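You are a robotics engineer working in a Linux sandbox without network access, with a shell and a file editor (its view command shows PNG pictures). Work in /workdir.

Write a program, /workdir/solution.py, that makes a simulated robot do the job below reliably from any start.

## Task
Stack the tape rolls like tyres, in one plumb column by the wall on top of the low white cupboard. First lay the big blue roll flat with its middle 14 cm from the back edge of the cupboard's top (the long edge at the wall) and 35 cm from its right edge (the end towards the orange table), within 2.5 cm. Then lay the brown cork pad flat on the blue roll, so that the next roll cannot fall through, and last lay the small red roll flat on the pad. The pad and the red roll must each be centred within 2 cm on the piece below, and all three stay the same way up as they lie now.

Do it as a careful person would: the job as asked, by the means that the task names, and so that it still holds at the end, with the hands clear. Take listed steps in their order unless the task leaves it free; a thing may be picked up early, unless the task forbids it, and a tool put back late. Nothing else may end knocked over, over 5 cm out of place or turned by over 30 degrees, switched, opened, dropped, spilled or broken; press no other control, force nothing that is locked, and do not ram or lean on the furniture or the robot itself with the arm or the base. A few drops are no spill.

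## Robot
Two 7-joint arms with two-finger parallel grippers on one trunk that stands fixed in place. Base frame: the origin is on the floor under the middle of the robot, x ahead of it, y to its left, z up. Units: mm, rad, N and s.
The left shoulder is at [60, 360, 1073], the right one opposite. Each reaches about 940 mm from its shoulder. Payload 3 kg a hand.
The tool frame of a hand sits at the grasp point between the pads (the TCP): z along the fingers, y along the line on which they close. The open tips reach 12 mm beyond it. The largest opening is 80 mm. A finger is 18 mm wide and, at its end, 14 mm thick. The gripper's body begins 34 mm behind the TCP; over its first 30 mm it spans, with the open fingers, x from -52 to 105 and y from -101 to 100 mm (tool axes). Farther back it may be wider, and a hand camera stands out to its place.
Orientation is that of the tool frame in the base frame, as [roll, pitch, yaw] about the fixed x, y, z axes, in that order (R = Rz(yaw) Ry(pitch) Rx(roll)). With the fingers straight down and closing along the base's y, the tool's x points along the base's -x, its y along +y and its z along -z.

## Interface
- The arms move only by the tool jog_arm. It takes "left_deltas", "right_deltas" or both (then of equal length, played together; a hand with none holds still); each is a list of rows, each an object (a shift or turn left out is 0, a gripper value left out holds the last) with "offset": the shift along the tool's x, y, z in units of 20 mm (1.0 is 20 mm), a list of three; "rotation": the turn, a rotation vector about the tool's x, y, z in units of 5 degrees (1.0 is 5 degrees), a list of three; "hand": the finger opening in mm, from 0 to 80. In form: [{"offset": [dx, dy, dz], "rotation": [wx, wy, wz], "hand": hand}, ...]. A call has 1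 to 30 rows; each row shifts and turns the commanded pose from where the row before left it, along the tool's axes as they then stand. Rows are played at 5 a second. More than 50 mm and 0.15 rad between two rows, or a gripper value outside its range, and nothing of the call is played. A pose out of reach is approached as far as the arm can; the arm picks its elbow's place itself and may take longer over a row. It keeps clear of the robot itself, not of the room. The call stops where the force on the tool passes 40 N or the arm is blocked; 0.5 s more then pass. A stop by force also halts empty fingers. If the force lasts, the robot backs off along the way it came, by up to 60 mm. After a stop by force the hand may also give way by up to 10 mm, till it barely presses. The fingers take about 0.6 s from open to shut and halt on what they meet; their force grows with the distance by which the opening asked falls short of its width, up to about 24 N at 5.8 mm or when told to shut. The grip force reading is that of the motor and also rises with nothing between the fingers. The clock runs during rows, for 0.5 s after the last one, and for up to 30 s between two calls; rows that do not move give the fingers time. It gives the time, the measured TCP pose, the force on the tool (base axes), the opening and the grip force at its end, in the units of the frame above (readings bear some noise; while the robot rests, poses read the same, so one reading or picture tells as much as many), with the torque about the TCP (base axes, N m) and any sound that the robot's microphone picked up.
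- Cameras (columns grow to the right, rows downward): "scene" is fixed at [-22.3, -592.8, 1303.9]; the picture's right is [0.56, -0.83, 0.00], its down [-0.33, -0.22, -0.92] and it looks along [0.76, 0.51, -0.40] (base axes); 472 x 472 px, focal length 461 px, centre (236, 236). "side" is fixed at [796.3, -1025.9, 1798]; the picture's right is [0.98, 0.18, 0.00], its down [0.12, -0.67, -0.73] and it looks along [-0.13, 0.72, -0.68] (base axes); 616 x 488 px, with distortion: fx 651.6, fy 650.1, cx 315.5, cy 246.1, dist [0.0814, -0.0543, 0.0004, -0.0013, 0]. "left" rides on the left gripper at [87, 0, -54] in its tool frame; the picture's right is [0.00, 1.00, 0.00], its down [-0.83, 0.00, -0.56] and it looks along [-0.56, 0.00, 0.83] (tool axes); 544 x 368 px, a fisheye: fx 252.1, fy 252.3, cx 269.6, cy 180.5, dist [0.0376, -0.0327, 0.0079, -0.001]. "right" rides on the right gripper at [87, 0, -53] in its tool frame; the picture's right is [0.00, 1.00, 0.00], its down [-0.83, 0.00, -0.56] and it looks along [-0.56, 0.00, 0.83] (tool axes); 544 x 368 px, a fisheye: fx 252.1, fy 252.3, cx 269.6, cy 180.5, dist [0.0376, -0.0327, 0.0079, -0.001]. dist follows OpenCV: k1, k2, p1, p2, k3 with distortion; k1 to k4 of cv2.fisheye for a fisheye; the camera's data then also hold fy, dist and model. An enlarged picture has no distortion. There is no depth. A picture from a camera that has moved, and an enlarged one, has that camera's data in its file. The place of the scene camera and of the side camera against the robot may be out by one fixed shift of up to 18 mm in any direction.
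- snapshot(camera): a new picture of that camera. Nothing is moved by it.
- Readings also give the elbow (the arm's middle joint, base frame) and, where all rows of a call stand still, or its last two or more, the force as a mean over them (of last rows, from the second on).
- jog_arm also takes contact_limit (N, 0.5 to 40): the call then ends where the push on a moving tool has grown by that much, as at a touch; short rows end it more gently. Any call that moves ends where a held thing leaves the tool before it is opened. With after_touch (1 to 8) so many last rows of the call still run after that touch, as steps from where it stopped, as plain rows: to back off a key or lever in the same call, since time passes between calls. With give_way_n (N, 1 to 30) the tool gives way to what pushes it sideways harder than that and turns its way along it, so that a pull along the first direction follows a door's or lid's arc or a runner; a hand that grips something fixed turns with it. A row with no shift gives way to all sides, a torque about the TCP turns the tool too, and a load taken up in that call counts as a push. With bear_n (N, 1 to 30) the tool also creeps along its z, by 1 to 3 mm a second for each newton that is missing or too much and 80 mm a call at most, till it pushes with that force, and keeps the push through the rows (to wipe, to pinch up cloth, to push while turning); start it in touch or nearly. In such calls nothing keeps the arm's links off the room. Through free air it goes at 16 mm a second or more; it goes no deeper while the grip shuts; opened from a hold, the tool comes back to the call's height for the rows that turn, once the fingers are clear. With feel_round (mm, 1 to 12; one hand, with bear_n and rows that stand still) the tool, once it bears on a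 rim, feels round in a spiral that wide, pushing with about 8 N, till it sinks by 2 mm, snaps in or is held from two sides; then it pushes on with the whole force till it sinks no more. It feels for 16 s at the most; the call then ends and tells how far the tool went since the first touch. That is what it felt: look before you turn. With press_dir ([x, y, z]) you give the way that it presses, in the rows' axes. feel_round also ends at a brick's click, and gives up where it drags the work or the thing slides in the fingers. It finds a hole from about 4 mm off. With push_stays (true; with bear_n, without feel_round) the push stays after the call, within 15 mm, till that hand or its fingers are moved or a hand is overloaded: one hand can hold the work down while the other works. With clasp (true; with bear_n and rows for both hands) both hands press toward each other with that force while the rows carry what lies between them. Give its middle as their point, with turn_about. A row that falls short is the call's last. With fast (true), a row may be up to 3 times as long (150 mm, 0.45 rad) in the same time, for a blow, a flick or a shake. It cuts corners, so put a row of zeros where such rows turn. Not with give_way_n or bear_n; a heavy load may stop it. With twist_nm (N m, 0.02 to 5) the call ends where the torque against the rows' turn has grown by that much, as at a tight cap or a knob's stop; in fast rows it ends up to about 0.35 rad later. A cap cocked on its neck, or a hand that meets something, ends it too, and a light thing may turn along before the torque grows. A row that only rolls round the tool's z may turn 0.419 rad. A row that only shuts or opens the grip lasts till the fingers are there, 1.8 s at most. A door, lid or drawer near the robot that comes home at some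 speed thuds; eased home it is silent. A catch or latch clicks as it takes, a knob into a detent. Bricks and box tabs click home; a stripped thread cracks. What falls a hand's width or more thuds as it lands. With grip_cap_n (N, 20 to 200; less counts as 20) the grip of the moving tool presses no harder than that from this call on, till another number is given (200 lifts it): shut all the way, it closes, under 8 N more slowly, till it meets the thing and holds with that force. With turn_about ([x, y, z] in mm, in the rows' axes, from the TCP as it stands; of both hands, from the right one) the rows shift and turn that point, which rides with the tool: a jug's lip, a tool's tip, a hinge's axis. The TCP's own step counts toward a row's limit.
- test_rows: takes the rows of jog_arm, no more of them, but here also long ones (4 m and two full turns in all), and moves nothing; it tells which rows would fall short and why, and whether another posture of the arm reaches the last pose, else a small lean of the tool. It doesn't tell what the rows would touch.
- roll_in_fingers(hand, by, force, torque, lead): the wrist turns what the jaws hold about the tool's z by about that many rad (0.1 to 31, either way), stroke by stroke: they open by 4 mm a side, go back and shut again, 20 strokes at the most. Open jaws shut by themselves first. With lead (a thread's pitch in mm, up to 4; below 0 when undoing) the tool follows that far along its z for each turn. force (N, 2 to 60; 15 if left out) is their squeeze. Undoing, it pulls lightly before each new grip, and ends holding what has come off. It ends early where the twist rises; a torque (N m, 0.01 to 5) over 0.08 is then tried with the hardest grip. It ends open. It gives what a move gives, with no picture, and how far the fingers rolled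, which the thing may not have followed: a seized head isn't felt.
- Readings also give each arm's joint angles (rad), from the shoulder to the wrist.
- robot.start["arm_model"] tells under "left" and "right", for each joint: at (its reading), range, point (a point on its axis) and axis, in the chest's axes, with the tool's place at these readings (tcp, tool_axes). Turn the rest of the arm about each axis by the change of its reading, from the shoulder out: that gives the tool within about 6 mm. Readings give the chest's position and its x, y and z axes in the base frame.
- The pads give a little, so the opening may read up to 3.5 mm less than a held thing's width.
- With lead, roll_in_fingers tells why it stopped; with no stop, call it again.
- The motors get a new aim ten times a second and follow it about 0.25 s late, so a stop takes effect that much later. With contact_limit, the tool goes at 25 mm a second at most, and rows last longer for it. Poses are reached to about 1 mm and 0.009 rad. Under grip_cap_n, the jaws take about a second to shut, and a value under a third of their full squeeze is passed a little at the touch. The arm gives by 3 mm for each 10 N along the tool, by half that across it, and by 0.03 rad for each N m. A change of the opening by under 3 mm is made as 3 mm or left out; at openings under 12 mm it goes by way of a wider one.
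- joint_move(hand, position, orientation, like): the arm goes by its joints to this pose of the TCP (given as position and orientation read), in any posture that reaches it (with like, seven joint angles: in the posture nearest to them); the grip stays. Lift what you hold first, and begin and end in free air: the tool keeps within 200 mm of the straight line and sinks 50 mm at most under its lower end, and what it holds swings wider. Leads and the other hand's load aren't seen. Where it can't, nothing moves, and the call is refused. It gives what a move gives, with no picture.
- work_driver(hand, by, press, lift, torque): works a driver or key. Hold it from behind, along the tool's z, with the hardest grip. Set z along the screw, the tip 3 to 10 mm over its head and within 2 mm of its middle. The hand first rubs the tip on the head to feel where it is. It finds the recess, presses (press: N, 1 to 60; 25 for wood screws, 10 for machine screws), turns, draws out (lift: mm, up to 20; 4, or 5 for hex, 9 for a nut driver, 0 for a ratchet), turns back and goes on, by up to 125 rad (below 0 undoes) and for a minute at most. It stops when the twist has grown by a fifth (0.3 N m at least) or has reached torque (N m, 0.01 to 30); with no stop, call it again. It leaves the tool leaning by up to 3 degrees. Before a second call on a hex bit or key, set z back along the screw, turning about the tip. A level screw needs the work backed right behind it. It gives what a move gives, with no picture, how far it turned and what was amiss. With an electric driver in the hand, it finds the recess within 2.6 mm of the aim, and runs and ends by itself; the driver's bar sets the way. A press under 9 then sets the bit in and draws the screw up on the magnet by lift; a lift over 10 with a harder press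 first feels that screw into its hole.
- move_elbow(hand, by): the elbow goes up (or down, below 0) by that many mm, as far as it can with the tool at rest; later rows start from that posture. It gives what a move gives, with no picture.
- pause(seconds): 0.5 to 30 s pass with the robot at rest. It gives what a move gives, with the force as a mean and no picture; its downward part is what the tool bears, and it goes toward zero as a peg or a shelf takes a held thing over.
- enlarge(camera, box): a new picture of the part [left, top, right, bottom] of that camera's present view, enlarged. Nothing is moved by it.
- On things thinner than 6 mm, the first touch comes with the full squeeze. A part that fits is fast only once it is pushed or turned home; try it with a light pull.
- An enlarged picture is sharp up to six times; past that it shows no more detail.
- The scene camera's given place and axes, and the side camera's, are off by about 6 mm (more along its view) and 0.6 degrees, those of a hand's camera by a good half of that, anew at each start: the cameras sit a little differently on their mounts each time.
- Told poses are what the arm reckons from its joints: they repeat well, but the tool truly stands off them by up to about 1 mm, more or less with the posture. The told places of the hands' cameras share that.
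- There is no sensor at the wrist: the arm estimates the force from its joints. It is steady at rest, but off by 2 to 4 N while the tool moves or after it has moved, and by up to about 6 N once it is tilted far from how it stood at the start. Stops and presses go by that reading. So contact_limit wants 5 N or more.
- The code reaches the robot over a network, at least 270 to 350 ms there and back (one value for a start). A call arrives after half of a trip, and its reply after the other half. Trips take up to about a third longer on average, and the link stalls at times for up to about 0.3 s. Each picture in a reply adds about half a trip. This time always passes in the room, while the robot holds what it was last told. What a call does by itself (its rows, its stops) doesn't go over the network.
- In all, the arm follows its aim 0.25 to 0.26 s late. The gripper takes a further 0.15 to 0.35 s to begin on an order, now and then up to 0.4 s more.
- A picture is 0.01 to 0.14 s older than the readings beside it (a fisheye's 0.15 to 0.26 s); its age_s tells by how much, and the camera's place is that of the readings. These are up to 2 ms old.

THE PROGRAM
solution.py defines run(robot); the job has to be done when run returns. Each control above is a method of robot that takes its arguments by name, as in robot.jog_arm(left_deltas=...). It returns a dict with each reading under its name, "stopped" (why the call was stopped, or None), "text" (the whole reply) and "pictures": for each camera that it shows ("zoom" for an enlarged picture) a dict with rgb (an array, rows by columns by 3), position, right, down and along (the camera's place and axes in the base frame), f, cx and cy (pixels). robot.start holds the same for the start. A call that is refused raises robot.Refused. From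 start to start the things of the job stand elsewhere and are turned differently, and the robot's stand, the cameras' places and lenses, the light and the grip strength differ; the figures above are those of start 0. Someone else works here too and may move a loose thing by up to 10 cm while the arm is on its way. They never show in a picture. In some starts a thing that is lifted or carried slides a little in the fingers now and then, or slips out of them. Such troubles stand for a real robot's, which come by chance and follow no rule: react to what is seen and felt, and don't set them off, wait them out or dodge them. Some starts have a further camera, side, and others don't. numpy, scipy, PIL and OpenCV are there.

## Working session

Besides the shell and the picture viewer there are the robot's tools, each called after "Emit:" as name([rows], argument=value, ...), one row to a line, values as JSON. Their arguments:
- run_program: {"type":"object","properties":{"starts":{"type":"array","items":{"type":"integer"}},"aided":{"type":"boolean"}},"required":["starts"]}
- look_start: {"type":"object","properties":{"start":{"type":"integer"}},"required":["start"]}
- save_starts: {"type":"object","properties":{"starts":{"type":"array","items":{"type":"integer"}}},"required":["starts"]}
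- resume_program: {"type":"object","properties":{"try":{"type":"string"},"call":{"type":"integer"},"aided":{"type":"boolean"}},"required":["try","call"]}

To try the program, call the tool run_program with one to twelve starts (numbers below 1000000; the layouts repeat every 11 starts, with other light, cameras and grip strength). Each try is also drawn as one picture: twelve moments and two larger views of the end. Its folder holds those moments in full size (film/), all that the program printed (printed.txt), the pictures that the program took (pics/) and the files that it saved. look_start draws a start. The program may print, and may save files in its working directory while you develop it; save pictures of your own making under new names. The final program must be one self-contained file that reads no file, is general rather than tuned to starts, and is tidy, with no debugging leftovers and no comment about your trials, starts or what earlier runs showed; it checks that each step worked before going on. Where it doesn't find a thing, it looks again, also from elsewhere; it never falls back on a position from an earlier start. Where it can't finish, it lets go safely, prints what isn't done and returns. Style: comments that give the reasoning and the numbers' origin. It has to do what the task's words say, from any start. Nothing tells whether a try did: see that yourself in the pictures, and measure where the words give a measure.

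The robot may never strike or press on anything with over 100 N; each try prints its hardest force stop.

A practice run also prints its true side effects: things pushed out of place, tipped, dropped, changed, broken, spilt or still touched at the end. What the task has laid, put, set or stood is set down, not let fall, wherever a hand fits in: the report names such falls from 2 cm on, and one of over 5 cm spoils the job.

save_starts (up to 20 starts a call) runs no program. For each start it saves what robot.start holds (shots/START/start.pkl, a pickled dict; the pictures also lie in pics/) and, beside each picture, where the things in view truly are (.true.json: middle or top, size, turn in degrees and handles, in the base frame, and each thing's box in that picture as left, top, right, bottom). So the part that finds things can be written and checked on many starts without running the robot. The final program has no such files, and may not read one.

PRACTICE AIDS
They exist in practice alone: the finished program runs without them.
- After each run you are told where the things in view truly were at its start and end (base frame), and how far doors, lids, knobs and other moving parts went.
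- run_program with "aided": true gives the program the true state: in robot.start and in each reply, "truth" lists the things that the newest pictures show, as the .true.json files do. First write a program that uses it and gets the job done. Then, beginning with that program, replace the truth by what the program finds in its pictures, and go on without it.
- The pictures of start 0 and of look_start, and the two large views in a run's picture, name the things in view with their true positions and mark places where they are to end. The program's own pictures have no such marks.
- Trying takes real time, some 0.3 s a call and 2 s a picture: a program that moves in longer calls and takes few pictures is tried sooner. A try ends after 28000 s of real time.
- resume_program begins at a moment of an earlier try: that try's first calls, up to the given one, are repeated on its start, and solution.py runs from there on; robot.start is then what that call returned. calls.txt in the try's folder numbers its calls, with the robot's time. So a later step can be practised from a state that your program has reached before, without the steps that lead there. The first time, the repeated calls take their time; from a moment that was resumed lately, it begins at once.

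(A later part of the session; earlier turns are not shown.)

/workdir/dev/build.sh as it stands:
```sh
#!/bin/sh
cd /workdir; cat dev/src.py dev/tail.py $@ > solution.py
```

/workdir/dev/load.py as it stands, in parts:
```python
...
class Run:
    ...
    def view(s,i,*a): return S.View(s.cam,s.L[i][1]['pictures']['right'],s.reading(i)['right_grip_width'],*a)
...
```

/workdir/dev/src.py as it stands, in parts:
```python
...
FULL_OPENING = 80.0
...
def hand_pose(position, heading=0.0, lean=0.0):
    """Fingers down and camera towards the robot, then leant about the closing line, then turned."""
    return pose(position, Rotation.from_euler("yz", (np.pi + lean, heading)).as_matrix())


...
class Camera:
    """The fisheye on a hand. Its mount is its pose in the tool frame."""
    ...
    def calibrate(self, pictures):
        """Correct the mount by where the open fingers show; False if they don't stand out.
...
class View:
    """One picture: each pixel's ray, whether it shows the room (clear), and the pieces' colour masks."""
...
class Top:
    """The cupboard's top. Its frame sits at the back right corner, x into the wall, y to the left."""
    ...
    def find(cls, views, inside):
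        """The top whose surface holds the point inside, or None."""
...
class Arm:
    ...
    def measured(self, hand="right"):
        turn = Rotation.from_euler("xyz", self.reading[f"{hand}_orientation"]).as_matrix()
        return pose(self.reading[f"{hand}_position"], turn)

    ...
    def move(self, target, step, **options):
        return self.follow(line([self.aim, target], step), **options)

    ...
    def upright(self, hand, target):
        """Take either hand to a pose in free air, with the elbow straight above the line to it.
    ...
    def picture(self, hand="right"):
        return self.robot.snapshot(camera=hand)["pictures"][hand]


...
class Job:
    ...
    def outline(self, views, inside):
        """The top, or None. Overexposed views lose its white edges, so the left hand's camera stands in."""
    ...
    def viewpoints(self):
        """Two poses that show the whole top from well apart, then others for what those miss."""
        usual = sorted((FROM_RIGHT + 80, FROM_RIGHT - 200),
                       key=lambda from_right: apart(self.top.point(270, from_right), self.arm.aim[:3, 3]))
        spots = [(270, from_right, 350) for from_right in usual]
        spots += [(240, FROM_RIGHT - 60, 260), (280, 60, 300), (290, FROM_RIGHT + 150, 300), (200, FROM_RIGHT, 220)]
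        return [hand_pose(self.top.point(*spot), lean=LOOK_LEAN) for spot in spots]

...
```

```bash
cd /workdir; cat dev/src.py | sed -n 420,1100p
```

```text
            miss = misses(change)
            slope = np.column_stack([(misses(change + step) - miss) / step.sum()
                                     for step in np.diag(np.repeat((0.3, 0.006), 3))])
            weighted = slope.T * (scale / (scale ** 2 + miss ** 2)) ** 2 / 2
            step = np.linalg.solve(weighted @ slope + prior, weighted @ miss + prior @ change)
            change -= step / max(1, np.linalg.norm(step[:3]) / 20, np.linalg.norm(step[3:]) / 0.3)
        return change

    change = max(map(settle, (4, 30)), key=lambda tried: np.sum(1 / (4 + misses(tried) ** 2)))
    return nudged(guess, change[:3], change[3:])


def match(piece, views, where):
    """0 to 1; the right pose gives over 0.9, the wooden stamp and the blue paper under 0.7."""
    hits, misses = np.sum([view.agreement(piece, where) for view in views], axis=0)
    return hits / (hits + misses + 5)


GOOD_MATCH = 0.8


def locate(piece, views, levels=(), hints=()):
    """The piece's pose, or None. It may lie at one of the levels, or near one of the hinted poses."""
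    best, best_match = None, 0.0
    for guess in itertools.chain(hints, *(view.guesses(piece, levels) for view in views)):
        flat = fit(piece, views, levelled(guess))
        leaning = fit(piece, views, guess if tilt(guess) > 0.05 else flat, lean=True)
        # A tilt is believed from what the distance lets one tell: 0.06 rad close up, 0.16 from afar.
        unsure = 0.02 + min(np.linalg.norm(view.eye - flat[:3, 3]) for view in views) / 3000
        for where in [flat, leaning] if tilt(leaning) > unsure else [flat]:
            if (score := match(piece, views, where)) >= best_match:
                best, best_match = where, score
        if best_match > 0.93:
            break
    return best if best_match > GOOD_MATCH else None


# ------------------------------------------------------------------------------ the cupboard's top

STEP = 2.0  # between the lines that are tried as edges


def line_profile(views, frame, span, blur, order, share):
    """For the lines x = 0, STEP, ... of the frame: the derivative of log brightness across the line
    that at least this share of the span of y shows. Things on the top are too short to count."""
    points = plane(frame, np.arange(0, 800, STEP), np.arange(*span, 2 * STEP))
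    profiles = np.full((len(views), len(points)), np.nan)
    for view, profile in zip(views, profiles):
        image = cv2.blur(view.sample(np.log(view.value + 0.02), points), (5, 1))
        image = ndimage.gaussian_filter1d(image, blur / STEP, axis=0, order=order) * (blur / STEP) ** order
        image, counts = np.sort(image, axis=1), np.isfinite(image).sum(1)  # NaN sorts last
        rows = np.flatnonzero(counts > 0.4 * image.shape[1])
        low, high = (image[rows, (counts[rows] * part).astype(int)] for part in (1 - share, share))
        profile[rows] = np.maximum(low, 0) + np.minimum(high, 0)
    return np.ma.median(np.ma.masked_invalid(profiles), axis=0).filled(0)


def free_edge(views, frame, span):
    """How far along x the top ends in a sharp step, or NaN.

    True edges give 0.04 and more, shadows under 0.015, and a seam just inside an edge less than half
    of what the edge does."""
    strength = np.abs(line_profile(views, frame, span, 2.5, 1, 0.72))
    if strength.max() < 0.022:
        return np.nan
    first = np.argmax(strength >= 0.022)
    first += np.argmax(strength[first:first + 15] > strength[first:first + 15].max() / 2)
    return STEP * (first + np.argmax(strength[first:first + 4]))


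def sharpness(views, frame, span):
    """How crisp the lines within 300 mm along x are; greatest when the frame is square to them."""
    return np.sum(line_profile(views, frame, span, 2.5, 1, 0.72)[:int(300 / STEP)] ** 2)


def wall_line(views, frame, span):
    """How dark the darkest line is, and how far along x. White meets white at the wall, with no step,
    but the corner lies in shade: it gives 0.014 and more, the bare top 0.002."""
    darkness = line_profile(views, frame, span, 6.0, 2, 0.5)
    return darkness.max(), STEP * np.argmax(darkness)


class Top:
    """The cupboard's top. Its frame sits at the back right corner, x into the wall, y to the left."""

    def __init__(self, frame, depth, length):
        self.frame, self.depth, self.length, self.level = frame, depth, length, frame[2, 3]

    @classmethod
    def find(cls, views, inside):
        """The top whose surface holds the point inside, or None."""
        frame = pose(inside)
        # The broad shade at the wall gives the heading roughly, the sharp lines at the front finely.
        frame = max((nudged(frame, turn=turn * UP) for turn in np.radians(np.arange(-20, 21, 2))),
                    key=lambda tried: wall_line(views, tried, (-250, 250))[0])
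        frame = max((nudged(frame, turn=turn * UP) for turn in np.radians(np.arange(-2.4, 2.5, 0.4))),
                    key=lambda tried: sharpness(views, nudged(tried, turn=np.pi * UP), (-250, 250)))
        back = wall_line(views, frame, (-250, 250))[1]
        left = free_edge(views, nudged(frame, turn=np.pi / 2 * UP), (20 - back, 330 - back))
        right = free_edge(views, nudged(frame, turn=-np.pi / 2 * UP), (back - 330, back - 20))
        if not left + right > FROM_RIGHT + BLUE.radius:
            return None
        front = free_edge(views, nudged(frame, turn=np.pi * UP), (max(-left, -250), min(right, 250)))
        darkness, back = wall_line(views, frame, (20 - right, left - 20))
        back -= 2  # the shade is deepest in the gap just behind the edge
        if darkness < 0.008 or not FROM_BACK + BLUE.radius < back + front < left + right:
            return None
        return cls(frame @ pose((back, -right, 0)), back + front, left + right)

    def point(self, from_back, from_right, above=0.0):
        return apply(self.frame, np.array([-from_back, from_right, above]))

    def inset(self, points):
        """How far inside the outline the points lie."""
        x, y, _ = within(self.frame, points).T
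        return np.min([-x, self.depth + x, y, self.length - y], axis=0)

    def wall_gap(self, tool):
        """Between the hand and the wall, less 6 mm for the error in the back edge."""
        return -within(self.frame, hand_corners(tool))[:, 0].max() - 6

    def off_wall(self, tool):
        """The pose, drawn back if the hand would come too near the wall, as it may while it turns."""
        return nudged(tool, self.frame[:3, 0] * min(self.wall_gap(tool) - 3, 0))

    def bystanders(self, views):
        """Points that fill the other things on the top; the pieces must be hidden in the views.

        What all views show as coloured or dark at the top's level is a thing's foot. If single views
        show more beside it, the thing stands up, and it is as high as all views still agree on it."""
        cells = plane(self.frame, np.arange(8 - self.depth, -8, 4), np.arange(8, self.length - 8, 4))
        images = [np.where(view.value < 0.3, 1, view.saturation) for view in views]

        def votes(height):
            """Where all views show a thing, and where they disagree; pale plywood has a saturation of 0.2."""
            samples = np.array([view.sample(image, cells + height * UP) for view, image in zip(views, images)])
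            thing, bare = np.sum(samples > 0.15, axis=0), np.any(samples < 0.1, axis=0)
            return (thing > 1) & ~bare, (thing > 0) & bare

        heights, square = np.arange(0, 150, 10), np.ones((3, 3))
        solid, disputed = zip(*map(votes, heights))
        spill = ndimage.binary_opening(disputed[0], square)
        labels, count = ndimage.label(ndimage.binary_opening(solid[0], square))
        points = [np.empty((0, 3))]
        for label in range(1, count + 1):
            foot, zs = labels == label, [4]
            grown = ndimage.binary_dilation(foot, square, iterations=3)  # a tall thing gets 12 mm to spare
            if np.sum(grown & spill) > 0.05 * foot.sum():
                height = max(h for h, layer in zip(heights, solid) if layer[foot].any())
                foot, zs = grown, np.arange(height + 10, 0, -12)
            points += [cells[::2, ::2][foot[::2, ::2]] + z * UP for z in zs]
        return np.vstack(points)


# ----------------------------------------------------------------------------------------- the arm


class Arm:
    """The right arm. Rows are relative to the commanded pose, so that pose is kept here as aim."""

    def __init__(self, robot):
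        self.robot, self.reading = robot, robot.start
        self.aim, self.asked_opening = self.measured(), None

    def measured(self, hand="right"):
        turn = Rotation.from_euler("xyz", self.reading[f"{hand}_orientation"]).as_matrix()
        return pose(self.reading[f"{hand}_position"], turn)

    @property
    def opening(self):
        return self.reading["right_grip_width"]

    def rows(self, poses):
        steps = [np.linalg.inv(start) @ end for start, end in zip([self.aim, *poses], poses)]
        return [{"offset": (step[:3, 3] / 20).tolist(),
                 "rotation": (Rotation.from_matrix(step[:3, :3]).as_rotvec(degrees=True) / 5).tolist()}
                for step in steps]

    def can_reach(self, poses):
        return "every row is in reach" in self.robot.test_rows(right_deltas=self.rows(poses))["text"]

    def follow(self, poses, **options):
        """Go through the poses, one a row; False if the arm was stopped or fell short."""
        for first in range(0, len(poses), 30):
            part = poses[first:first + 30]
            self.reading = self.robot.jog_arm(right_deltas=self.rows(part), **options)
            there = not self.reading["stopped"] and near(self.measured(), part[-1], 4, 0.03)
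            self.aim = part[-1] if there else self.measured()
            if not there:
                return False
        return True

    def move(self, target, step, **options):
        return self.follow(line([self.aim, target], step), **options)

    def feel(self, target):
        """Creep to the target at 7.5 mm/s; True if the hand touched something on the way.

        Contacts are stiff and a stop acts 0.25 s late, so only this pace keeps a touch light.
        The force reading wanders by up to 4 N, hence the limit of 6."""
        self.move(target, 1.5, contact_limit=6)
        return bool(self.reading["stopped"])

    def set_fingers(self, opening):
        if opening != self.asked_opening:
            self.reading = self.robot.jog_arm(right_deltas=[{"hand": float(opening)}, {}])
            self.asked_opening = opening

    def holds(self, piece):
        return abs(self.opening - piece.width) < 5

    def upright(self, hand, target):
        """Take either hand to a pose in free air, with the elbow straight above the line to it.
        Left to itself the elbow creeps outwards, towards the room and the joints' limits.
        Where this is refused the arm stays as it is, which does no harm."""
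        side = 1 if hand == "right" else -1
        x, y, _ = target[:3, 3] - SHOULDER * (1, side, 1)
        bearing = float(side * np.arctan2(y, x))
        with contextlib.suppress(self.robot.Refused):
            self.reading = self.robot.joint_move(
                hand=hand, position=target[:3, 3].tolist(), like=[bearing, 0, 0, 2.0, 0, 1.2, bearing],
                orientation=Rotation.from_matrix(target[:3, :3]).as_euler("xyz").tolist())
            if hand == "right":
                self.aim = self.measured() if self.reading["stopped"] else target

    def picture(self, hand="right"):
        return self.robot.snapshot(camera=hand)["pictures"][hand]


# ----------------------------------------------------------------------------------------- the job

# The left hand waits high up before its own shoulder, where the right one never has to go, and
# is turned so that its camera takes in the whole top.
LEFT_REST = hand_pose((380, 290, 1300), heading=-0.7)
# Until the cupboard is found the hand stays near the robot, above shoulder height, looking ahead.
LOOK_LEAN = 0.15
FIRST_LOOKS = ((370, -330, 1220), (370, -80, 1220), (470, -200, 1260), (370, -520, 1250), (370, 20, 1250))
TRAVEL_HEIGHT = 150.0  # of the empty hand's TCP above the top: over the column and the stamp
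LOOK_GAP = 15.0  # fingertips above a piece for the last look before taking it
CARRY_HEIGHT = 20.0  # low, so that a piece that slips lands flat and stays there
CARRY_ROOM = 11.0  # between what is carried and anything it passes
SAG = 6.0  # more room under it, as it can slide down by up to the 13 mm that the fingers overlap it
LEAST_ROOM = 3.0  # between the hand and other things when it takes or sets down a piece

# The hand's pose and opening at the piece, and the piece's pose afterwards. Shut fingers drag it.
Plan = collections.namedtuple("Plan", "tool opening end")


class Job:
    def __init__(self, robot):
        self.arm = Arm(robot)
        self.camera = Camera(robot.start["pictures"]["right"], self.arm.aim)
        self.top = self.held = None
        self.places = {}  # the pose of each piece when it was last seen
        self.bystanders = np.empty((0, 3))

    def do(self):
        self.arm.upright("left", LEFT_REST)
        self.find_top()
        for _ in range(MOST_STEPS):
            if not self.undone():
                return
            self.transfer(*self.next_step())
            self.survey()
        if self.undone():
            raise GiveUp("too many tries went wrong")

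    # Looking

    def close_look(self, piece):
        view = View(self.camera, self.arm.picture(), self.arm.opening)
        if piece is PAD:  # the blue roll's core is as brown as cork
            view.hide(BLUE, self.places[BLUE], circle(BLUE.core + 1, BLUE.half[2]))
        return view

    def levels(self, piece):
        """The heights at which the piece may lie: on the top, or on the pieces before it."""
        return list(self.top.level + np.cumsum([0] + [below.height for below in PIECES[:PIECES.index(piece)]]))

    def find_top(self):
        """Find the top's height from the blue roll on it, then its edges; then again from nearer."""
        self.arm.set_fingers(FULL_OPENING)
        pictures, calibrated = [], False
        for position in FIRST_LOOKS:
            self.arm.move(hand_pose(position, lean=LOOK_LEAN), 40)
            pictures.append(self.arm.picture())
            if len(pictures) < 2:
                continue
            calibrated = calibrated or self.camera.calibrate(pictures)
            views = [View(self.camera, picture, FULL_OPENING) for picture in pictures]
            if not calibrated and position != FIRST_LOOKS[-1] or (blue := locate(BLUE, views)) is None:
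                continue
            level = BLUE.foot(blue)
            found = [blue] + [locate(piece, views, [level]) for piece in (PAD, RED)]
            middle = np.mean([where[:2, 3] for where in found if where is not None], axis=0)
            if top := self.outline(views, (*middle, level)):
                self.top = top
< truncated lines 298-360 >
...[-1] + piece.half[2])

    def in_place(self, piece):
        where, target = self.places[piece], self.target(piece)
        tolerance = PLACE_TOLERANCE if piece is BLUE else CENTRE_TOLERANCE
        if self.rider(piece):
            tolerance *= 1.5
        return apart(where[:3, 3], target) < tolerance and abs(where[2, 3] - target[2]) < 8 and tilt(where) < 0.25

    def undone(self):
        """The pieces from the lowest one that is out of place up."""
        return list(itertools.dropwhile(lambda piece: piece in self.places and self.in_place(piece), PIECES))

    def obstacles(self, *without):
        skins = [apply(where, piece.skin) for piece, where in self.places.items() if piece not in without]
        return np.vstack([self.bystanders, *skins])

    def rider(self, piece):
        """A piece that lies or leans on this one and would be lifted with it, or None."""
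        lifted = nudged(self.places[piece], 6 * UP)
        for other, where in self.places.items():
            if where[2, 3] > lifted[2, 3] - 2 and piece.clearance(lifted, apply(where, other.skin)) < 1:
                return other
        return None

    def next_step(self):
        """The piece to move now and where to: the next of the column, unless another is in its way."""
        piece, *later = self.undone()
        target = self.target(piece)
        blockers = [other for other in later
                    if apart(apply(self.places[other], other.skin), target).min() < piece.radius + 6]
        mover = blockers[-1] if blockers else piece
        while rider := self.rider(mover):
            mover = rider
        if mover is piece:
            return piece, target
        for there in self.free_spots(mover):
            return mover, there[:3, 3]
        raise GiveUp(f"there is no free spot for the {mover.name}")

    def free_spots(self, piece):
        """Poses on the top, off the column's place, from which plumb fingers can take the piece with ease;
        nearest first."""
        where = levelled(self.places[piece])
        column = [self.target(BLUE) + BLUE.skin + rise * UP for rise in (0, PAD.height) if piece is not BLUE]
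        others = np.vstack([self.obstacles(piece), *column])
        grips = [grip for cost, grip in piece.grips() if cost == 0]
        spots = plane(self.top.frame, np.arange(-self.top.depth, 0, 20), np.arange(0, self.top.length, 20))
        spots = spots.reshape(-1, 3) + piece.half[2] * UP
        for spot in spots[np.argsort(apart(spots, where[:3, 3]))]:
            there = pose(spot, where[:3, :3])
            if self.top.inset(spot) > piece.radius + 10 and piece.clearance(there, others) > 2 * CARRY_ROOM and any(
                    self.awkwardness(there @ grip, piece.opening, others, self.top.level) < 4 for grip in grips):
                yield there

    def awkwardness(self, tool, opening, obstacles, floor):
        """A cost for a hand pose: its strain and its want of room; infinite if it can't be had.
        What stands beside the cupboard isn't mapped, so the hand stays within 100 mm of its ends."""
        if (cost := strain(tool)) == np.inf:
            return cost
        corners = hand_corners(tool, opening)
        along = within(self.top.frame, corners)[:, 1]
        room = min(hand_clearance(tool, opening, obstacles), self.top.wall_gap(tool))
        if room < LEAST_ROOM or corners[:, 2].min() < floor + LEAST_ROOM or \
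                along.min() < -100 or along.max() > self.top.length + 100:
            return np.inf
        return cost + 30 / min(room, 30)

    def feasible(self, piece, options, opening):
        """Those of the piece's grips or presses that the hand can take where it lies, cheapest first."""
        where, others = self.places[piece], self.obstacles(piece)
        floor = min(self.top.level, piece.foot(where))
        # A small cost for turning keeps the choice steady from one look to the next.
        options = [(cost + np.linalg.norm(difference(self.arm.aim, where @ grip)[1]) / 2
                    + self.awkwardness(where @ grip, opening, others, floor), grip) for cost, grip in options]
        return sorted((option for option in options if option[0] < np.inf), key=lambda option: option[0])

    def plan_lift(self, piece, destination):
        """The best plan for lifting the piece to the destination, or None."""
        where, others = self.places[piece], self.obstacles(piece)
        floor = destination[2] - piece.half[2]
        if floor > self.top.level + 5:
            others = others[others[:, 2] > floor + 5]
        plans = []
        for cost, grip in self.feasible(piece, piece.grips(), piece.opening)[:60]:
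            ends = [(abs(turn), pose(destination, nudged(levelled(where), turn=turn * UP)[:3, :3]))
                    for turn in np.arange(-4, 5) * 0.4]
            more, end = min(((turn + self.awkwardness(end @ grip, piece.opening, others, floor), end)
                             for turn, end in ends), key=lambda option: option[0])
            plans.append((cost + more, where @ grip, end @ grip, end))
        for cost, take, put, end in sorted(plans, key=lambda option: option[0])[:15]:
            if cost < np.inf and self.arm.can_reach([nudged(take, 80 * UP), take, nudged(put, 30 * UP), put]):
                return Plan(take, piece.opening, end)
        return None

    def plan_drag(self, piece):
        """A plan for drawing a piece that the fingers can't get round to a free spot, or None."""
        where, others = self.places[piece], self.obstacles(piece)
        presses = self.feasible(piece, piece.presses(), 0)[:20]
        least = min(piece.clearance(where, others), LEAST_ROOM) - 1  # it may touch something already
        for there in self.free_spots(piece):
            way = line([where, pose((*there[:2, 3], where[2, 3]), where[:3, :3])], 8)
            if len(way) < 3 or any(piece.clearance(station, others) < least for station in way):
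                continue
            for _, press in presses:
                if (all(self.awkwardness(station @ press, 0, others, self.top.level) < np.inf for station in way)
                        and self.arm.can_reach([nudged(where @ press, 80 * UP), where @ press, way[-1] @ press])):
                    return Plan(where @ press, 0, way[-1])
        return None

    def route(self, piece, grip, start, end):
        """Hand poses that carry the piece from start to just above end: as low as things allow, and
        rather round a thing than over it. Straight and bent ways are tried, and the cheapest taken.
        It comes in legs, which end where the piece is about to pass over something."""
        others = self.obstacles(piece)
        shift, turn = difference(start, end)
        sideways = np.cross(UP, shift) / max(apart(shift, 0), 1.0)
        best, least = None, np.inf
        for bend, part in [(0, 0.5), *itertools.product((-45, 45, -90, 90, -135, 135), (0.3, 0.6))]:
            stations = [start, *line([start, nudged(start, part * shift + bend * sideways, part * turn), end], 15)]
            tools, lifts, cost = [], [], 0.0
            for where in stations:
                tool = self.top.off_wall(where @ grip)
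                tool[2, 3] += self.top.level + CARRY_HEIGHT - piece.foot(where)
                where = tool @ np.linalg.inv(grip)
                close, lift = others[apart(others, tool[:3, 3]) < 160], 0
                while min(piece.clearance(nudged(where, lift * UP), close),
                          hand_clearance(nudged(tool, lift * UP), piece.width, close)) < CARRY_ROOM:
                    lift += 2
                tools.append(tool)
                lifts.append(lift + SAG * (lift > 0))
                cost += 1 + lift / 6 + min(strain(tool), 50) / 5 + 20 * (self.top.inset(where[:3, 3]) < 30)
                if cost > least:
                    break
            else:
                best, least = (tools, lifts), cost
        # The arm lags and cuts corners, so it rises two stations early and sinks two late.
        tools, lifts = best[0], ndimage.maximum_filter1d(best[1], 5)
        rises = np.flatnonzero(np.diff(lifts > 0, prepend=False) & (lifts > 0))
        return np.split(np.array([nudged(tool, lift * UP) for tool, lift in zip(tools, lifts)]), np.maximum(rises, 1))

    # Moving

    def travel(self, target):
        """Take the empty hand to a pose: straight if that is a small correction, else up and over."""
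        if near(self.arm.aim, target, 15, 0.2):
            return self.arm.move(target, 15)
        height = self.top.level + TRAVEL_HEIGHT
        up, over = (nudged(tool, max(height - tool[2, 3], 0) * UP) for tool in (self.arm.aim, target))
        across = [self.top.off_wall(tool) for tool in line([up, over], 35)]
        return self.arm.follow(line([self.arm.aim, up], 25) + across + line([over, target], 25))

    def transfer(self, piece, destination):
        """Move the piece there, or failing that into the open. Where a step goes wrong this ends with
        an empty hand, and the next survey tells how things stand."""
        if (plan := self.approach(piece, destination)) is None:
            return
        origin = self.places[piece]
        if plan.opening == 0:
            self.drag(piece, plan)
        elif self.take(piece, plan) and self.carry(piece, plan.end) and not self.centre(piece, plan.end):
            self.carry(piece, levelled(origin))
        self.let_go()

    def approach(self, piece, destination):
        """Bring the fingertips to just above the piece; gives the plan that holds there, or None."""
        looked = False
        for _ in range(6):
            where = self.places[piece]
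            if tilt(where) > 0.9:
                raise GiveUp(f"the {piece.name} stands on edge, and which side was up can't be told")
            if (plan := self.plan_lift(piece, destination) or self.plan_drag(piece)) is None:
                raise GiveUp(f"the hand can't get at the {piece.name}")
            self.arm.set_fingers(plan.opening)
            # The fingers go down square to the piece, from where their tips just clear it.
            tips = within(where, hand_corners(plan.tool, plan.opening))[:, 2].min()
            above = nudged(plan.tool, where[:3, 2] * (piece.half[2] - tips + LOOK_GAP))
            if looked and near(self.arm.aim, above, 6, 0.1):
                return plan if self.arm.follow([above, nudged(above, where[:3, 2] * (5 - LOOK_GAP))]) else None
            # The piece may be moved while the hand is on its way, so only a look from here counts.
            if not self.travel(above) or not (looked := self.sight(piece, [self.close_look(piece)])):
                break
        return None

    def drag(self, piece, plan):
        """Bear lightly on the piece and draw it along: the rubber tips grip it better than the top does."""
        where = self.places[piece]
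        if self.arm.feel(nudged(plan.tool, -5 * where[:3, 2])):
            self.arm.move(nudged(self.arm.aim, difference(where, plan.end)[0]), 6, bear_n=6)

    def take(self, piece, plan):
        """Go down round the piece and grip it; False if it isn't then held as planned."""
        where, start = self.places[piece], self.arm.aim
        self.arm.feel(plan.tool)
        if near(self.arm.aim, plan.tool, 4, 0.05):
            self.arm.set_fingers(0)
            held = self.arm.holds(piece) and self.see_held(piece, self.close_look(piece))
            if held and near(self.places[piece], where, 12, 0.4):
                return True
            self.held = None
            self.arm.set_fingers(piece.opening)
        self.arm.move(start, 8)
        return False

    def see_held(self, piece, view):
        """Measure how the piece sits in the fingers: held is (piece, the hand's pose in its frame)."""
        guess = self.places[piece] if self.held is None else self.arm.aim @ np.linalg.inv(self.held[1])
        where = fit(piece, [view], guess, lean=True)
        if match(piece, [view], where) < GOOD_MATCH:
            return False
        self.places[piece], self.held = where, (piece, np.linalg.inv(where) @ self.arm.aim)
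        view.hide(piece, where)
        return True

    def carry(self, piece, end):
        """Carry the held piece to just above that pose; False if it slipped or the arm was stopped.
        A piece that slid down in the fingers would sweep along what it passes, so before each such
        pass it is looked at, and the hand goes higher by as much as it sags."""
        def hang():
            return self.arm.aim[2, 3] - piece.foot(self.arm.aim @ np.linalg.inv(self.held[1]))

        grip, sag = self.held[1], 0.0
        for number, leg in enumerate(self.route(piece, grip, self.arm.aim @ np.linalg.inv(grip), end)):
            if number:
                before = hang()
                if not self.see_held(piece, self.close_look(piece)) or not near(self.held[1], grip, 25, 0.35):
                    return False
                sag += max(hang() - before, 0)
            first, *others = [nudged(tool, sag * UP) for tool in leg] or [self.arm.aim]
            if not self.arm.follow(line([self.arm.aim, first], 12) + line([first, *others], 25)):
                return False
        return self.arm.holds(piece)

    def centre(self, piece, end):
        """The piece may have slid in the fingers, and the one below may have been moved: look, and
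        bring the piece level and over its place. False if that place is gone."""
        view = self.close_look(piece)
        self.see_held(piece, view)
        middle = end[:3, 3]
        if middle[2] - piece.half[2] > self.top.level + 5:
            below = PIECES[PIECES.index(piece) - 1]
            seen = fit(below, [view], levelled(self.places[below]), height_spread=1.0)
            if match(below, [view], seen) < 0.6 or apart(seen[:3, 3], middle) > 20:
                return False
            middle = seen[:3, 3]
        grip = self.held[1]
        where = self.arm.aim @ np.linalg.inv(grip)
        target = pose((*middle[:2], where[2, 3]), levelled(where)[:3, :3]) @ grip
        self.arm.move(self.top.off_wall(target), 10)
        return True

    def let_go(self):
        """Set down what the hand holds on whatever is below it, and draw the fingers clear."""
        if self.held and self.arm.holds(self.held[0]):
            piece, grip = self.held
            drop = piece.foot(self.arm.aim @ np.linalg.inv(grip)) - self.top.level
            self.arm.feel(nudged(self.arm.aim, -(drop + 6) * UP))
            self.places[piece] = self.arm.aim @ np.linalg.inv(grip)
            self.arm.set_fingers(piece.opening)
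        self.held = None
        self.arm.move(nudged(self.arm.aim, 30 * UP), 8)


def run(robot):
    job = Job(robot)
    try:
        job.do()
        print("Done: the blue roll, the cork pad and the red roll stand in one column.")
    except (GiveUp, robot.Refused) as trouble:
        job.let_go()
        print(f"Stopped: {trouble}. Not in place: {', '.join(piece.name for piece in job.undone())}.")
```

```bash
cd /workdir; sed -n 712,785p dev/src.py; cat dev/m_bright.py dev/x_cam.py dev/x_toponly.py dev/tail.py; diff dev/src_v2.py dev/src.py
```

```text
            level = BLUE.foot(blue)
            found = [blue] + [locate(piece, views, [level]) for piece in (PAD, RED)]
            middle = np.mean([where[:2, 3] for where in found if where is not None], axis=0)
            if top := self.outline(views, (*middle, level)):
                self.top = top
                break
        else:
            raise GiveUp("the blue roll or the edges of the cupboard's top are not to be seen")
        views += self.survey()
        level = np.median([piece.foot(where) for piece, where in self.places.items()])
        self.top = self.outline(views, (*middle, level)) or self.top

    def outline(self, views, inside):
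        """The top, or None. Overexposed views lose its white edges, so the left hand's camera stands in."""
        if any(view.overexposed for view in views):
            picture = self.arm.picture("left")
            camera = Camera(picture, self.arm.measured("left"))
            camera.calibrate([picture])
            if top := Top.find([View(camera, picture, FULL_OPENING)], inside):
                return top
        return Top.find(views, inside)

    def viewpoints(self):
        """Two poses that show the whole top from well apart, then others for what those miss."""
        usual = sorted((FROM_RIGHT + 80, FROM_RIGHT - 200),
                       key=lambda from_right: apart(self.top.point(270, from_right), self.arm.aim[:3, 3]))
        spots = [(270, from_right, 350) for from_right in usual]
        spots += [(240, FROM_RIGHT - 60, 260), (280, 60, 300), (290, FROM_RIGHT + 150, 300), (200, FROM_RIGHT, 220)]
        return [hand_pose(self.top.point(*spot), lean=LOOK_LEAN) for spot in spots]

    def survey(self):
        """Find all that is on the top afresh, from further places if need be; gives the views."""
        pictures = []
        for viewpoint in self.viewpoints():
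            if self.travel(viewpoint):
                self.arm.upright("right", viewpoint)
            self.arm.set_fingers(FULL_OPENING)
            pictures.append(self.arm.picture())
            if len(pictures) < 2:
                continue
            views = [View(self.camera, picture, FULL_OPENING) for picture in pictures[-2:]]
            missing = [piece.name for piece in reversed(PIECES) if not self.sight(piece, views)]
            if not missing:
                self.bystanders = self.top.bystanders(views)
                return views
        raise GiveUp(f"the {' and the '.join(missing)} can't be found on the cupboard")

    def sight(self, piece, views):
        """Note where the views show the piece, and hide it in them; False if they don't show it."""
        hints = [self.places[piece]] if piece in self.places else []
        if piece is BLUE and PAD in self.places:  # under the pad it shows only as separate arcs
            hints.append(pose((*self.places[PAD][:2, 3], self.top.level + BLUE.half[2])))
        where = locate(piece, views, self.levels(piece), hints)
        if where is None or self.top.inset(where[:3, 3]) < -10:
            return False
        self.places[piece] = where
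        for view in views:
            view.hide(piece, where)
        return True

    # Deciding

    def target(self, piece):
        """Where the piece's middle belongs, given where the one below it lies now."""
        if piece is BLUE:
            return self.top.point(FROM_BACK, FROM_RIGHT, BLUE.half[2])
        below = PIECES[PIECES.index(piece) - 1]
        return np.append(self.places[below][:2, 3], self.levels(piece)[-1] + piece.half[2])

    def in_place(self, piece):
        where, target = self.places[piece], self.target(piece)
        tolerance = PLACE_TOLERANCE if piece is BLUE else CENTRE_TOLERANCE
        if self.rider(piece):
            tolerance *= 1.5
MODES = lambda k: dict(white=285)


# degrades the right camera's pictures
_picture = Arm.picture; _mode = {}
def picture(self, hand="right"):
    p = dict(_picture(self, hand))
    if hand == "right":
        rgb = p["rgb"].astype(np.float32); rng = np.random.default_rng(len(_LOG))
        if not _mode:
            _mode.update(MODES(int(abs(self.robot.start["right_position"][0]) * 10)))
            _mode["gain"] = _mode["white"] / np.percentile(rgb[:300, 100:440].mean(2), 70); print("mode", _mode)
        if _mode.get("blur"): rgb = cv2.GaussianBlur(rgb, (0, 0), _mode["blur"])
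        rgb = rgb * _mode["gain"] * np.array(_mode.get("cast", (1, 1, 1))) + rng.normal(0, _mode.get("noise", 1), rgb.shape)
        p["rgb"] = np.clip(rgb, 0, 255).astype(np.uint8)
        _LOG[-1] = (_LOG[-1][0], {**_LOG[-1][1], "pictures": {"right": p}})
    return p
Arm.picture = picture


def do(self):
    self.arm.upright("left", LEFT_REST)
    self.find_top()
    T = {t['name']: t for n, r in _LOG for t in r.get('truth') or []}
    c = np.array(T['cupboard top']['top'])
    print('ERR', (self.target(BLUE) - c - (58, -50, 12.5)), _p(self.top.frame), self.top.depth, self.top.length, [n for n, r in _LOG if n == 'snapshot' and 'left' in r['pictures']])
Job.do = do


# ===== development logging (not part of the final program) =====
import pickle as _pk, time as _tm, traceback as _tb
np.set_printoptions(precision=1, suppress=True, linewidth=200)
_LOG = []; _TXT = []
def _say(*a): _TXT.append(' '.join(str(x) for x in a))
class _Rec:
    def __init__(s, r):
        s._r = r; s.start = dict(r.start); s.Refused = r.Refused
        if 'right' not in (s.start.get('pictures') or {}): s.start['pictures'] = r.snapshot(camera='right')['pictures']
        _LOG.append(('start', s.start))
    def __getattr__(s, n):
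        f = getattr(s._r, n)
        def g(**k):
            r = f(**k); _LOG.append((n, r))
            if n == 'test_rows':
                if 'every row is in reach' not in r['text']: _say('      test_rows:', r['text'][:200].replace('\n', ' '))
            elif 'right_position' in r:
                extra = [l for l in r['text'].split('\n') if not l.startswith(('clock', 'left_', 'right_', 'chest', 'right joints allow'))]
                _say('     ', len(_LOG) - 1, n, len(k.get('right_deltas', [])), 't', r['clock'], r['right_position'], 'F', r['right_ft_force'], 'w', r['right_grip_width'], 'q3', r['right_joint angles'][2], 'STOP ' + r['stopped'][:90] if r['stopped'] else ' '.join(extra)[:160])
            else: _say('     ', len(_LOG) - 1, n, *[f"| {t['name'][:4]} {t['centre']} h{t['yaw']:.0f} t{t['tilt']}" for t in r.get('truth') or [] if t['name'] in ('masking tape', 'cork pad', 'insulating tape')])
            return r
        return g
def _p(w): return None if w is None else f'{w[:3, 3]} h{np.degrees(np.arctan2(w[1, 0], w[0, 0])):.0f} t{np.degrees(tilt(w)):.0f}'
def _h(w): return f'{w[:3, 3]} h{np.degrees(np.arctan2(-w[1, 0], -w[0, 0])):.0f} lean{np.degrees(np.pi - tilt(w)):.0f}'
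def _wrap(cls, name, fmt):
    f = getattr(cls, name)
    def g(s, *a, **k):
        t = _tm.process_time(); r = f(s, *a, **k); _say(f'  {name} [{_tm.process_time() - t:.1f}s]', fmt(s, a, r)); return r
    setattr(cls, name, g)
_wrap(Job, 'sight', lambda s, a, r: f'{a[0].name} {r} {_p(s.places.get(a[0]))}')
_wrap(Job, 'see_held', lambda s, a, r: f'{a[0].name} {r} {_p(s.places.get(a[0]))} grip {s.held and s.held[1][:3, 3]}')
for _n in ('plan_lift', 'plan_drag'): _wrap(Job, _n, lambda s, a, r: r and f'{_h(r[0])} -> {_p(r[2])}')
_wrap(Job, 'route', lambda s, a, r: [[tuple(int(v) for v in t[:3, 3]) for t in l[::3]] for l in r])
_wrap(Job, 'next_step', lambda s, a, r: f'===== {r[0].name} -> {r[1]}')
_wrap(Job, 'centre', lambda s, a, r: r)
_wrap(Job, 'find_top', lambda s, a, r: f'{_p(s.top.frame)} {s.top.depth} {s.top.length} goal {s.target(BLUE)}')
def _bys(s, a, r):
    t = r[r[:, 2] > s.level + 6]
    return f'{len(r)} pts; tall {t.min(0) if len(t) else None} {t.max(0) if len(t) else None}'
_wrap(Top, 'bystanders', _bys)
_locate = locate
def locate(piece, views, *a):
    r = _locate(piece, views, *a)
    if r is None or match(piece, views, r) < 0.93: _say('    locate', piece.name, r is not None and round(match(piece, views, r), 2))
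    return r
_run = run
def run(robot):
    try: _run(_Rec(robot))
    except Exception: _say(_tb.format_exc()); print(_tb.format_exc()[-600:])
    finally:
        _pk.dump(_LOG, open('log.pkl', 'wb')); open('trace.txt', 'w').write('\n'.join(_TXT) + '\n')
        print('steps:', [l.split('=====')[1].split(' ->')[0].split()[0] for l in _TXT if '=====' in l])
230a231,232
> CUT_OFF = 245  # of 255: from here on, grain and blur hide that a colour channel is full
> 
237c239
<     """The fisheye on the hand. Its mount is its pose in the tool frame."""
---
>     """The fisheye on a hand. Its mount is its pose in the tool frame."""
315c317
<         pale = room[(room.min(1) > 0.7 * room.max(1)) & (room.max(1) >= np.percentile(room.max(1), 40))]
---
>         pale = room[(room.min(1) > 0.62 * room.max(1)) & (room.max(1) >= np.percentile(room.max(1), 40))]
317c319,324
<         hue, self.saturation, self.value = cv2.split(cv2.cvtColor(rgb / white, cv2.COLOR_RGB2HSV))
---
>         # Overexposure cuts off red first and turns brown yellow. In cork and wood, red is to green
>         # as the root of green to blue, which restores it.
>         self.overexposed = white.max() > CUT_OFF
>         red, green, blue = cv2.split(rgb / white)
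>         red = np.where(rgb[..., 0] > CUT_OFF, np.maximum(red, green * np.sqrt(green / (blue + 0.01))), red)
>         hue, self.saturation, self.value = cv2.split(cv2.cvtColor(cv2.merge([red, green, blue]), cv2.COLOR_RGB2HSV))
577,579c584,586
<     def measured(self):
<         turn = Rotation.from_euler("xyz", self.reading["right_orientation"]).as_matrix()
<         return pose(self.reading["right_position"], turn)
---
>     def measured(self, hand="right"):
>         turn = Rotation.from_euler("xyz", self.reading[f"{hand}_orientation"]).as_matrix()
>         return pose(self.reading[f"{hand}_position"], turn)
638,639c645,646
<     def picture(self):
<         return self.robot.snapshot(camera="right")["pictures"]["right"]
---
>     def picture(self, hand="right"):
>         return self.robot.snapshot(camera=hand)["pictures"][hand]
644,645c651,653
< # The left hand waits high up before its own shoulder, where the right one never has to go.
< LEFT_REST = hand_pose((380, 290, 1300))
---
> # The left hand waits high up before its own shoulder, where the right one never has to go, and
> # is turned so that its camera takes in the whole top.
> LEFT_REST = hand_pose((380, 290, 1300), heading=-0.7)
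707c715
<             if top := Top.find(views, (*middle, level)):
---
>             if top := self.outline(views, (*middle, level)):
714c722,732
<         self.top = Top.find(views, (*middle, level)) or self.top
---
>         self.top = self.outline(views, (*middle, level)) or self.top
> 
>     def outline(self, views, inside):
>         """The top, or None. Overexposed views lose its white edges, so the left hand's camera stands in."""
>         if any(view.overexposed for view in views):
>             picture = self.arm.picture("left")
>             camera = Camera(picture, self.arm.measured("left"))
>             camera.calibrate([picture])
>             if top := Top.find([View(camera, picture, FULL_OPENING)], inside):
>                 return top
>         return Top.find(views, inside)
```

```bash
cd /workdir; python3 - <<'E'
s=open('dev/src.py').read()
old=s[s.index("# The left hand waits high up"):s.index("TRAVEL_HEIGHT = 150.0")]
new='''# The left hand waits high up before its own shoulder, where the right one never has to go.
LEFT_REST = hand_pose((380, 290, 1300))
# Until the cupboard is found the hands stay near the robot, above shoulder height, looking ahead.
LOOK_LEAN = 0.15
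FIRST_LOOKS = ((370, -330, 1220), (370, -80, 1220), (470, -200, 1260), (370, -520, 1250), (370, 20, 1250))
LEFT_LOOKS, RIGHT_ASIDE = ((370, -140, 1220), (370, 80, 1220)), (370, -560, 1250)
'''
s=s.replace(old,new)
old=s[s.index("    def outline(self, views, inside):"):s.index("    def viewpoints(self):")]
new='''    def outline(self, views, inside):
        """The top, or None. Overexposed views lose its white edges, so the left hand's camera stands in."""
        if any(view.overexposed for view in views):
            self.left_views = self.left_views or self.look_with_left()
            if top := Top.find(self.left_views, inside):
                return top
        return Top.find(views, inside)

    def look_with_left(self):
        self.arm.move(hand_pose(RIGHT_ASIDE, lean=LOOK_LEAN), 40)
        pictures = []
        for position in LEFT_LOOKS:
            self.arm.upright("left", hand_pose(position, lean=LOOK_LEAN))
            pictures.append(self.arm.picture("left"))
        camera = Camera(pictures[-1], self.arm.measured("left"))
        camera.calibrate(pictures)
        self.arm.upright("left", LEFT_REST)
        return [View(camera, picture, FULL_OPENING) for picture in pictures]

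'''
s=s.replace(old,new)
s=s.replace("self.top = self.held = None\n        self.places","self.top = self.held = self.left_views = None\n        self.places")
open('dev/src.py','w').write(s)
E
grep -n "left_views" dev/src.py; sh dev/build.sh dev/m_bright.py dev/x_cam.py dev/x_toponly.py
```

```text
672:        self.top = self.held = self.left_views = None
727:            self.left_views = self.left_views or self.look_with_left()
728:            if top := Top.find(self.left_views, inside):
```

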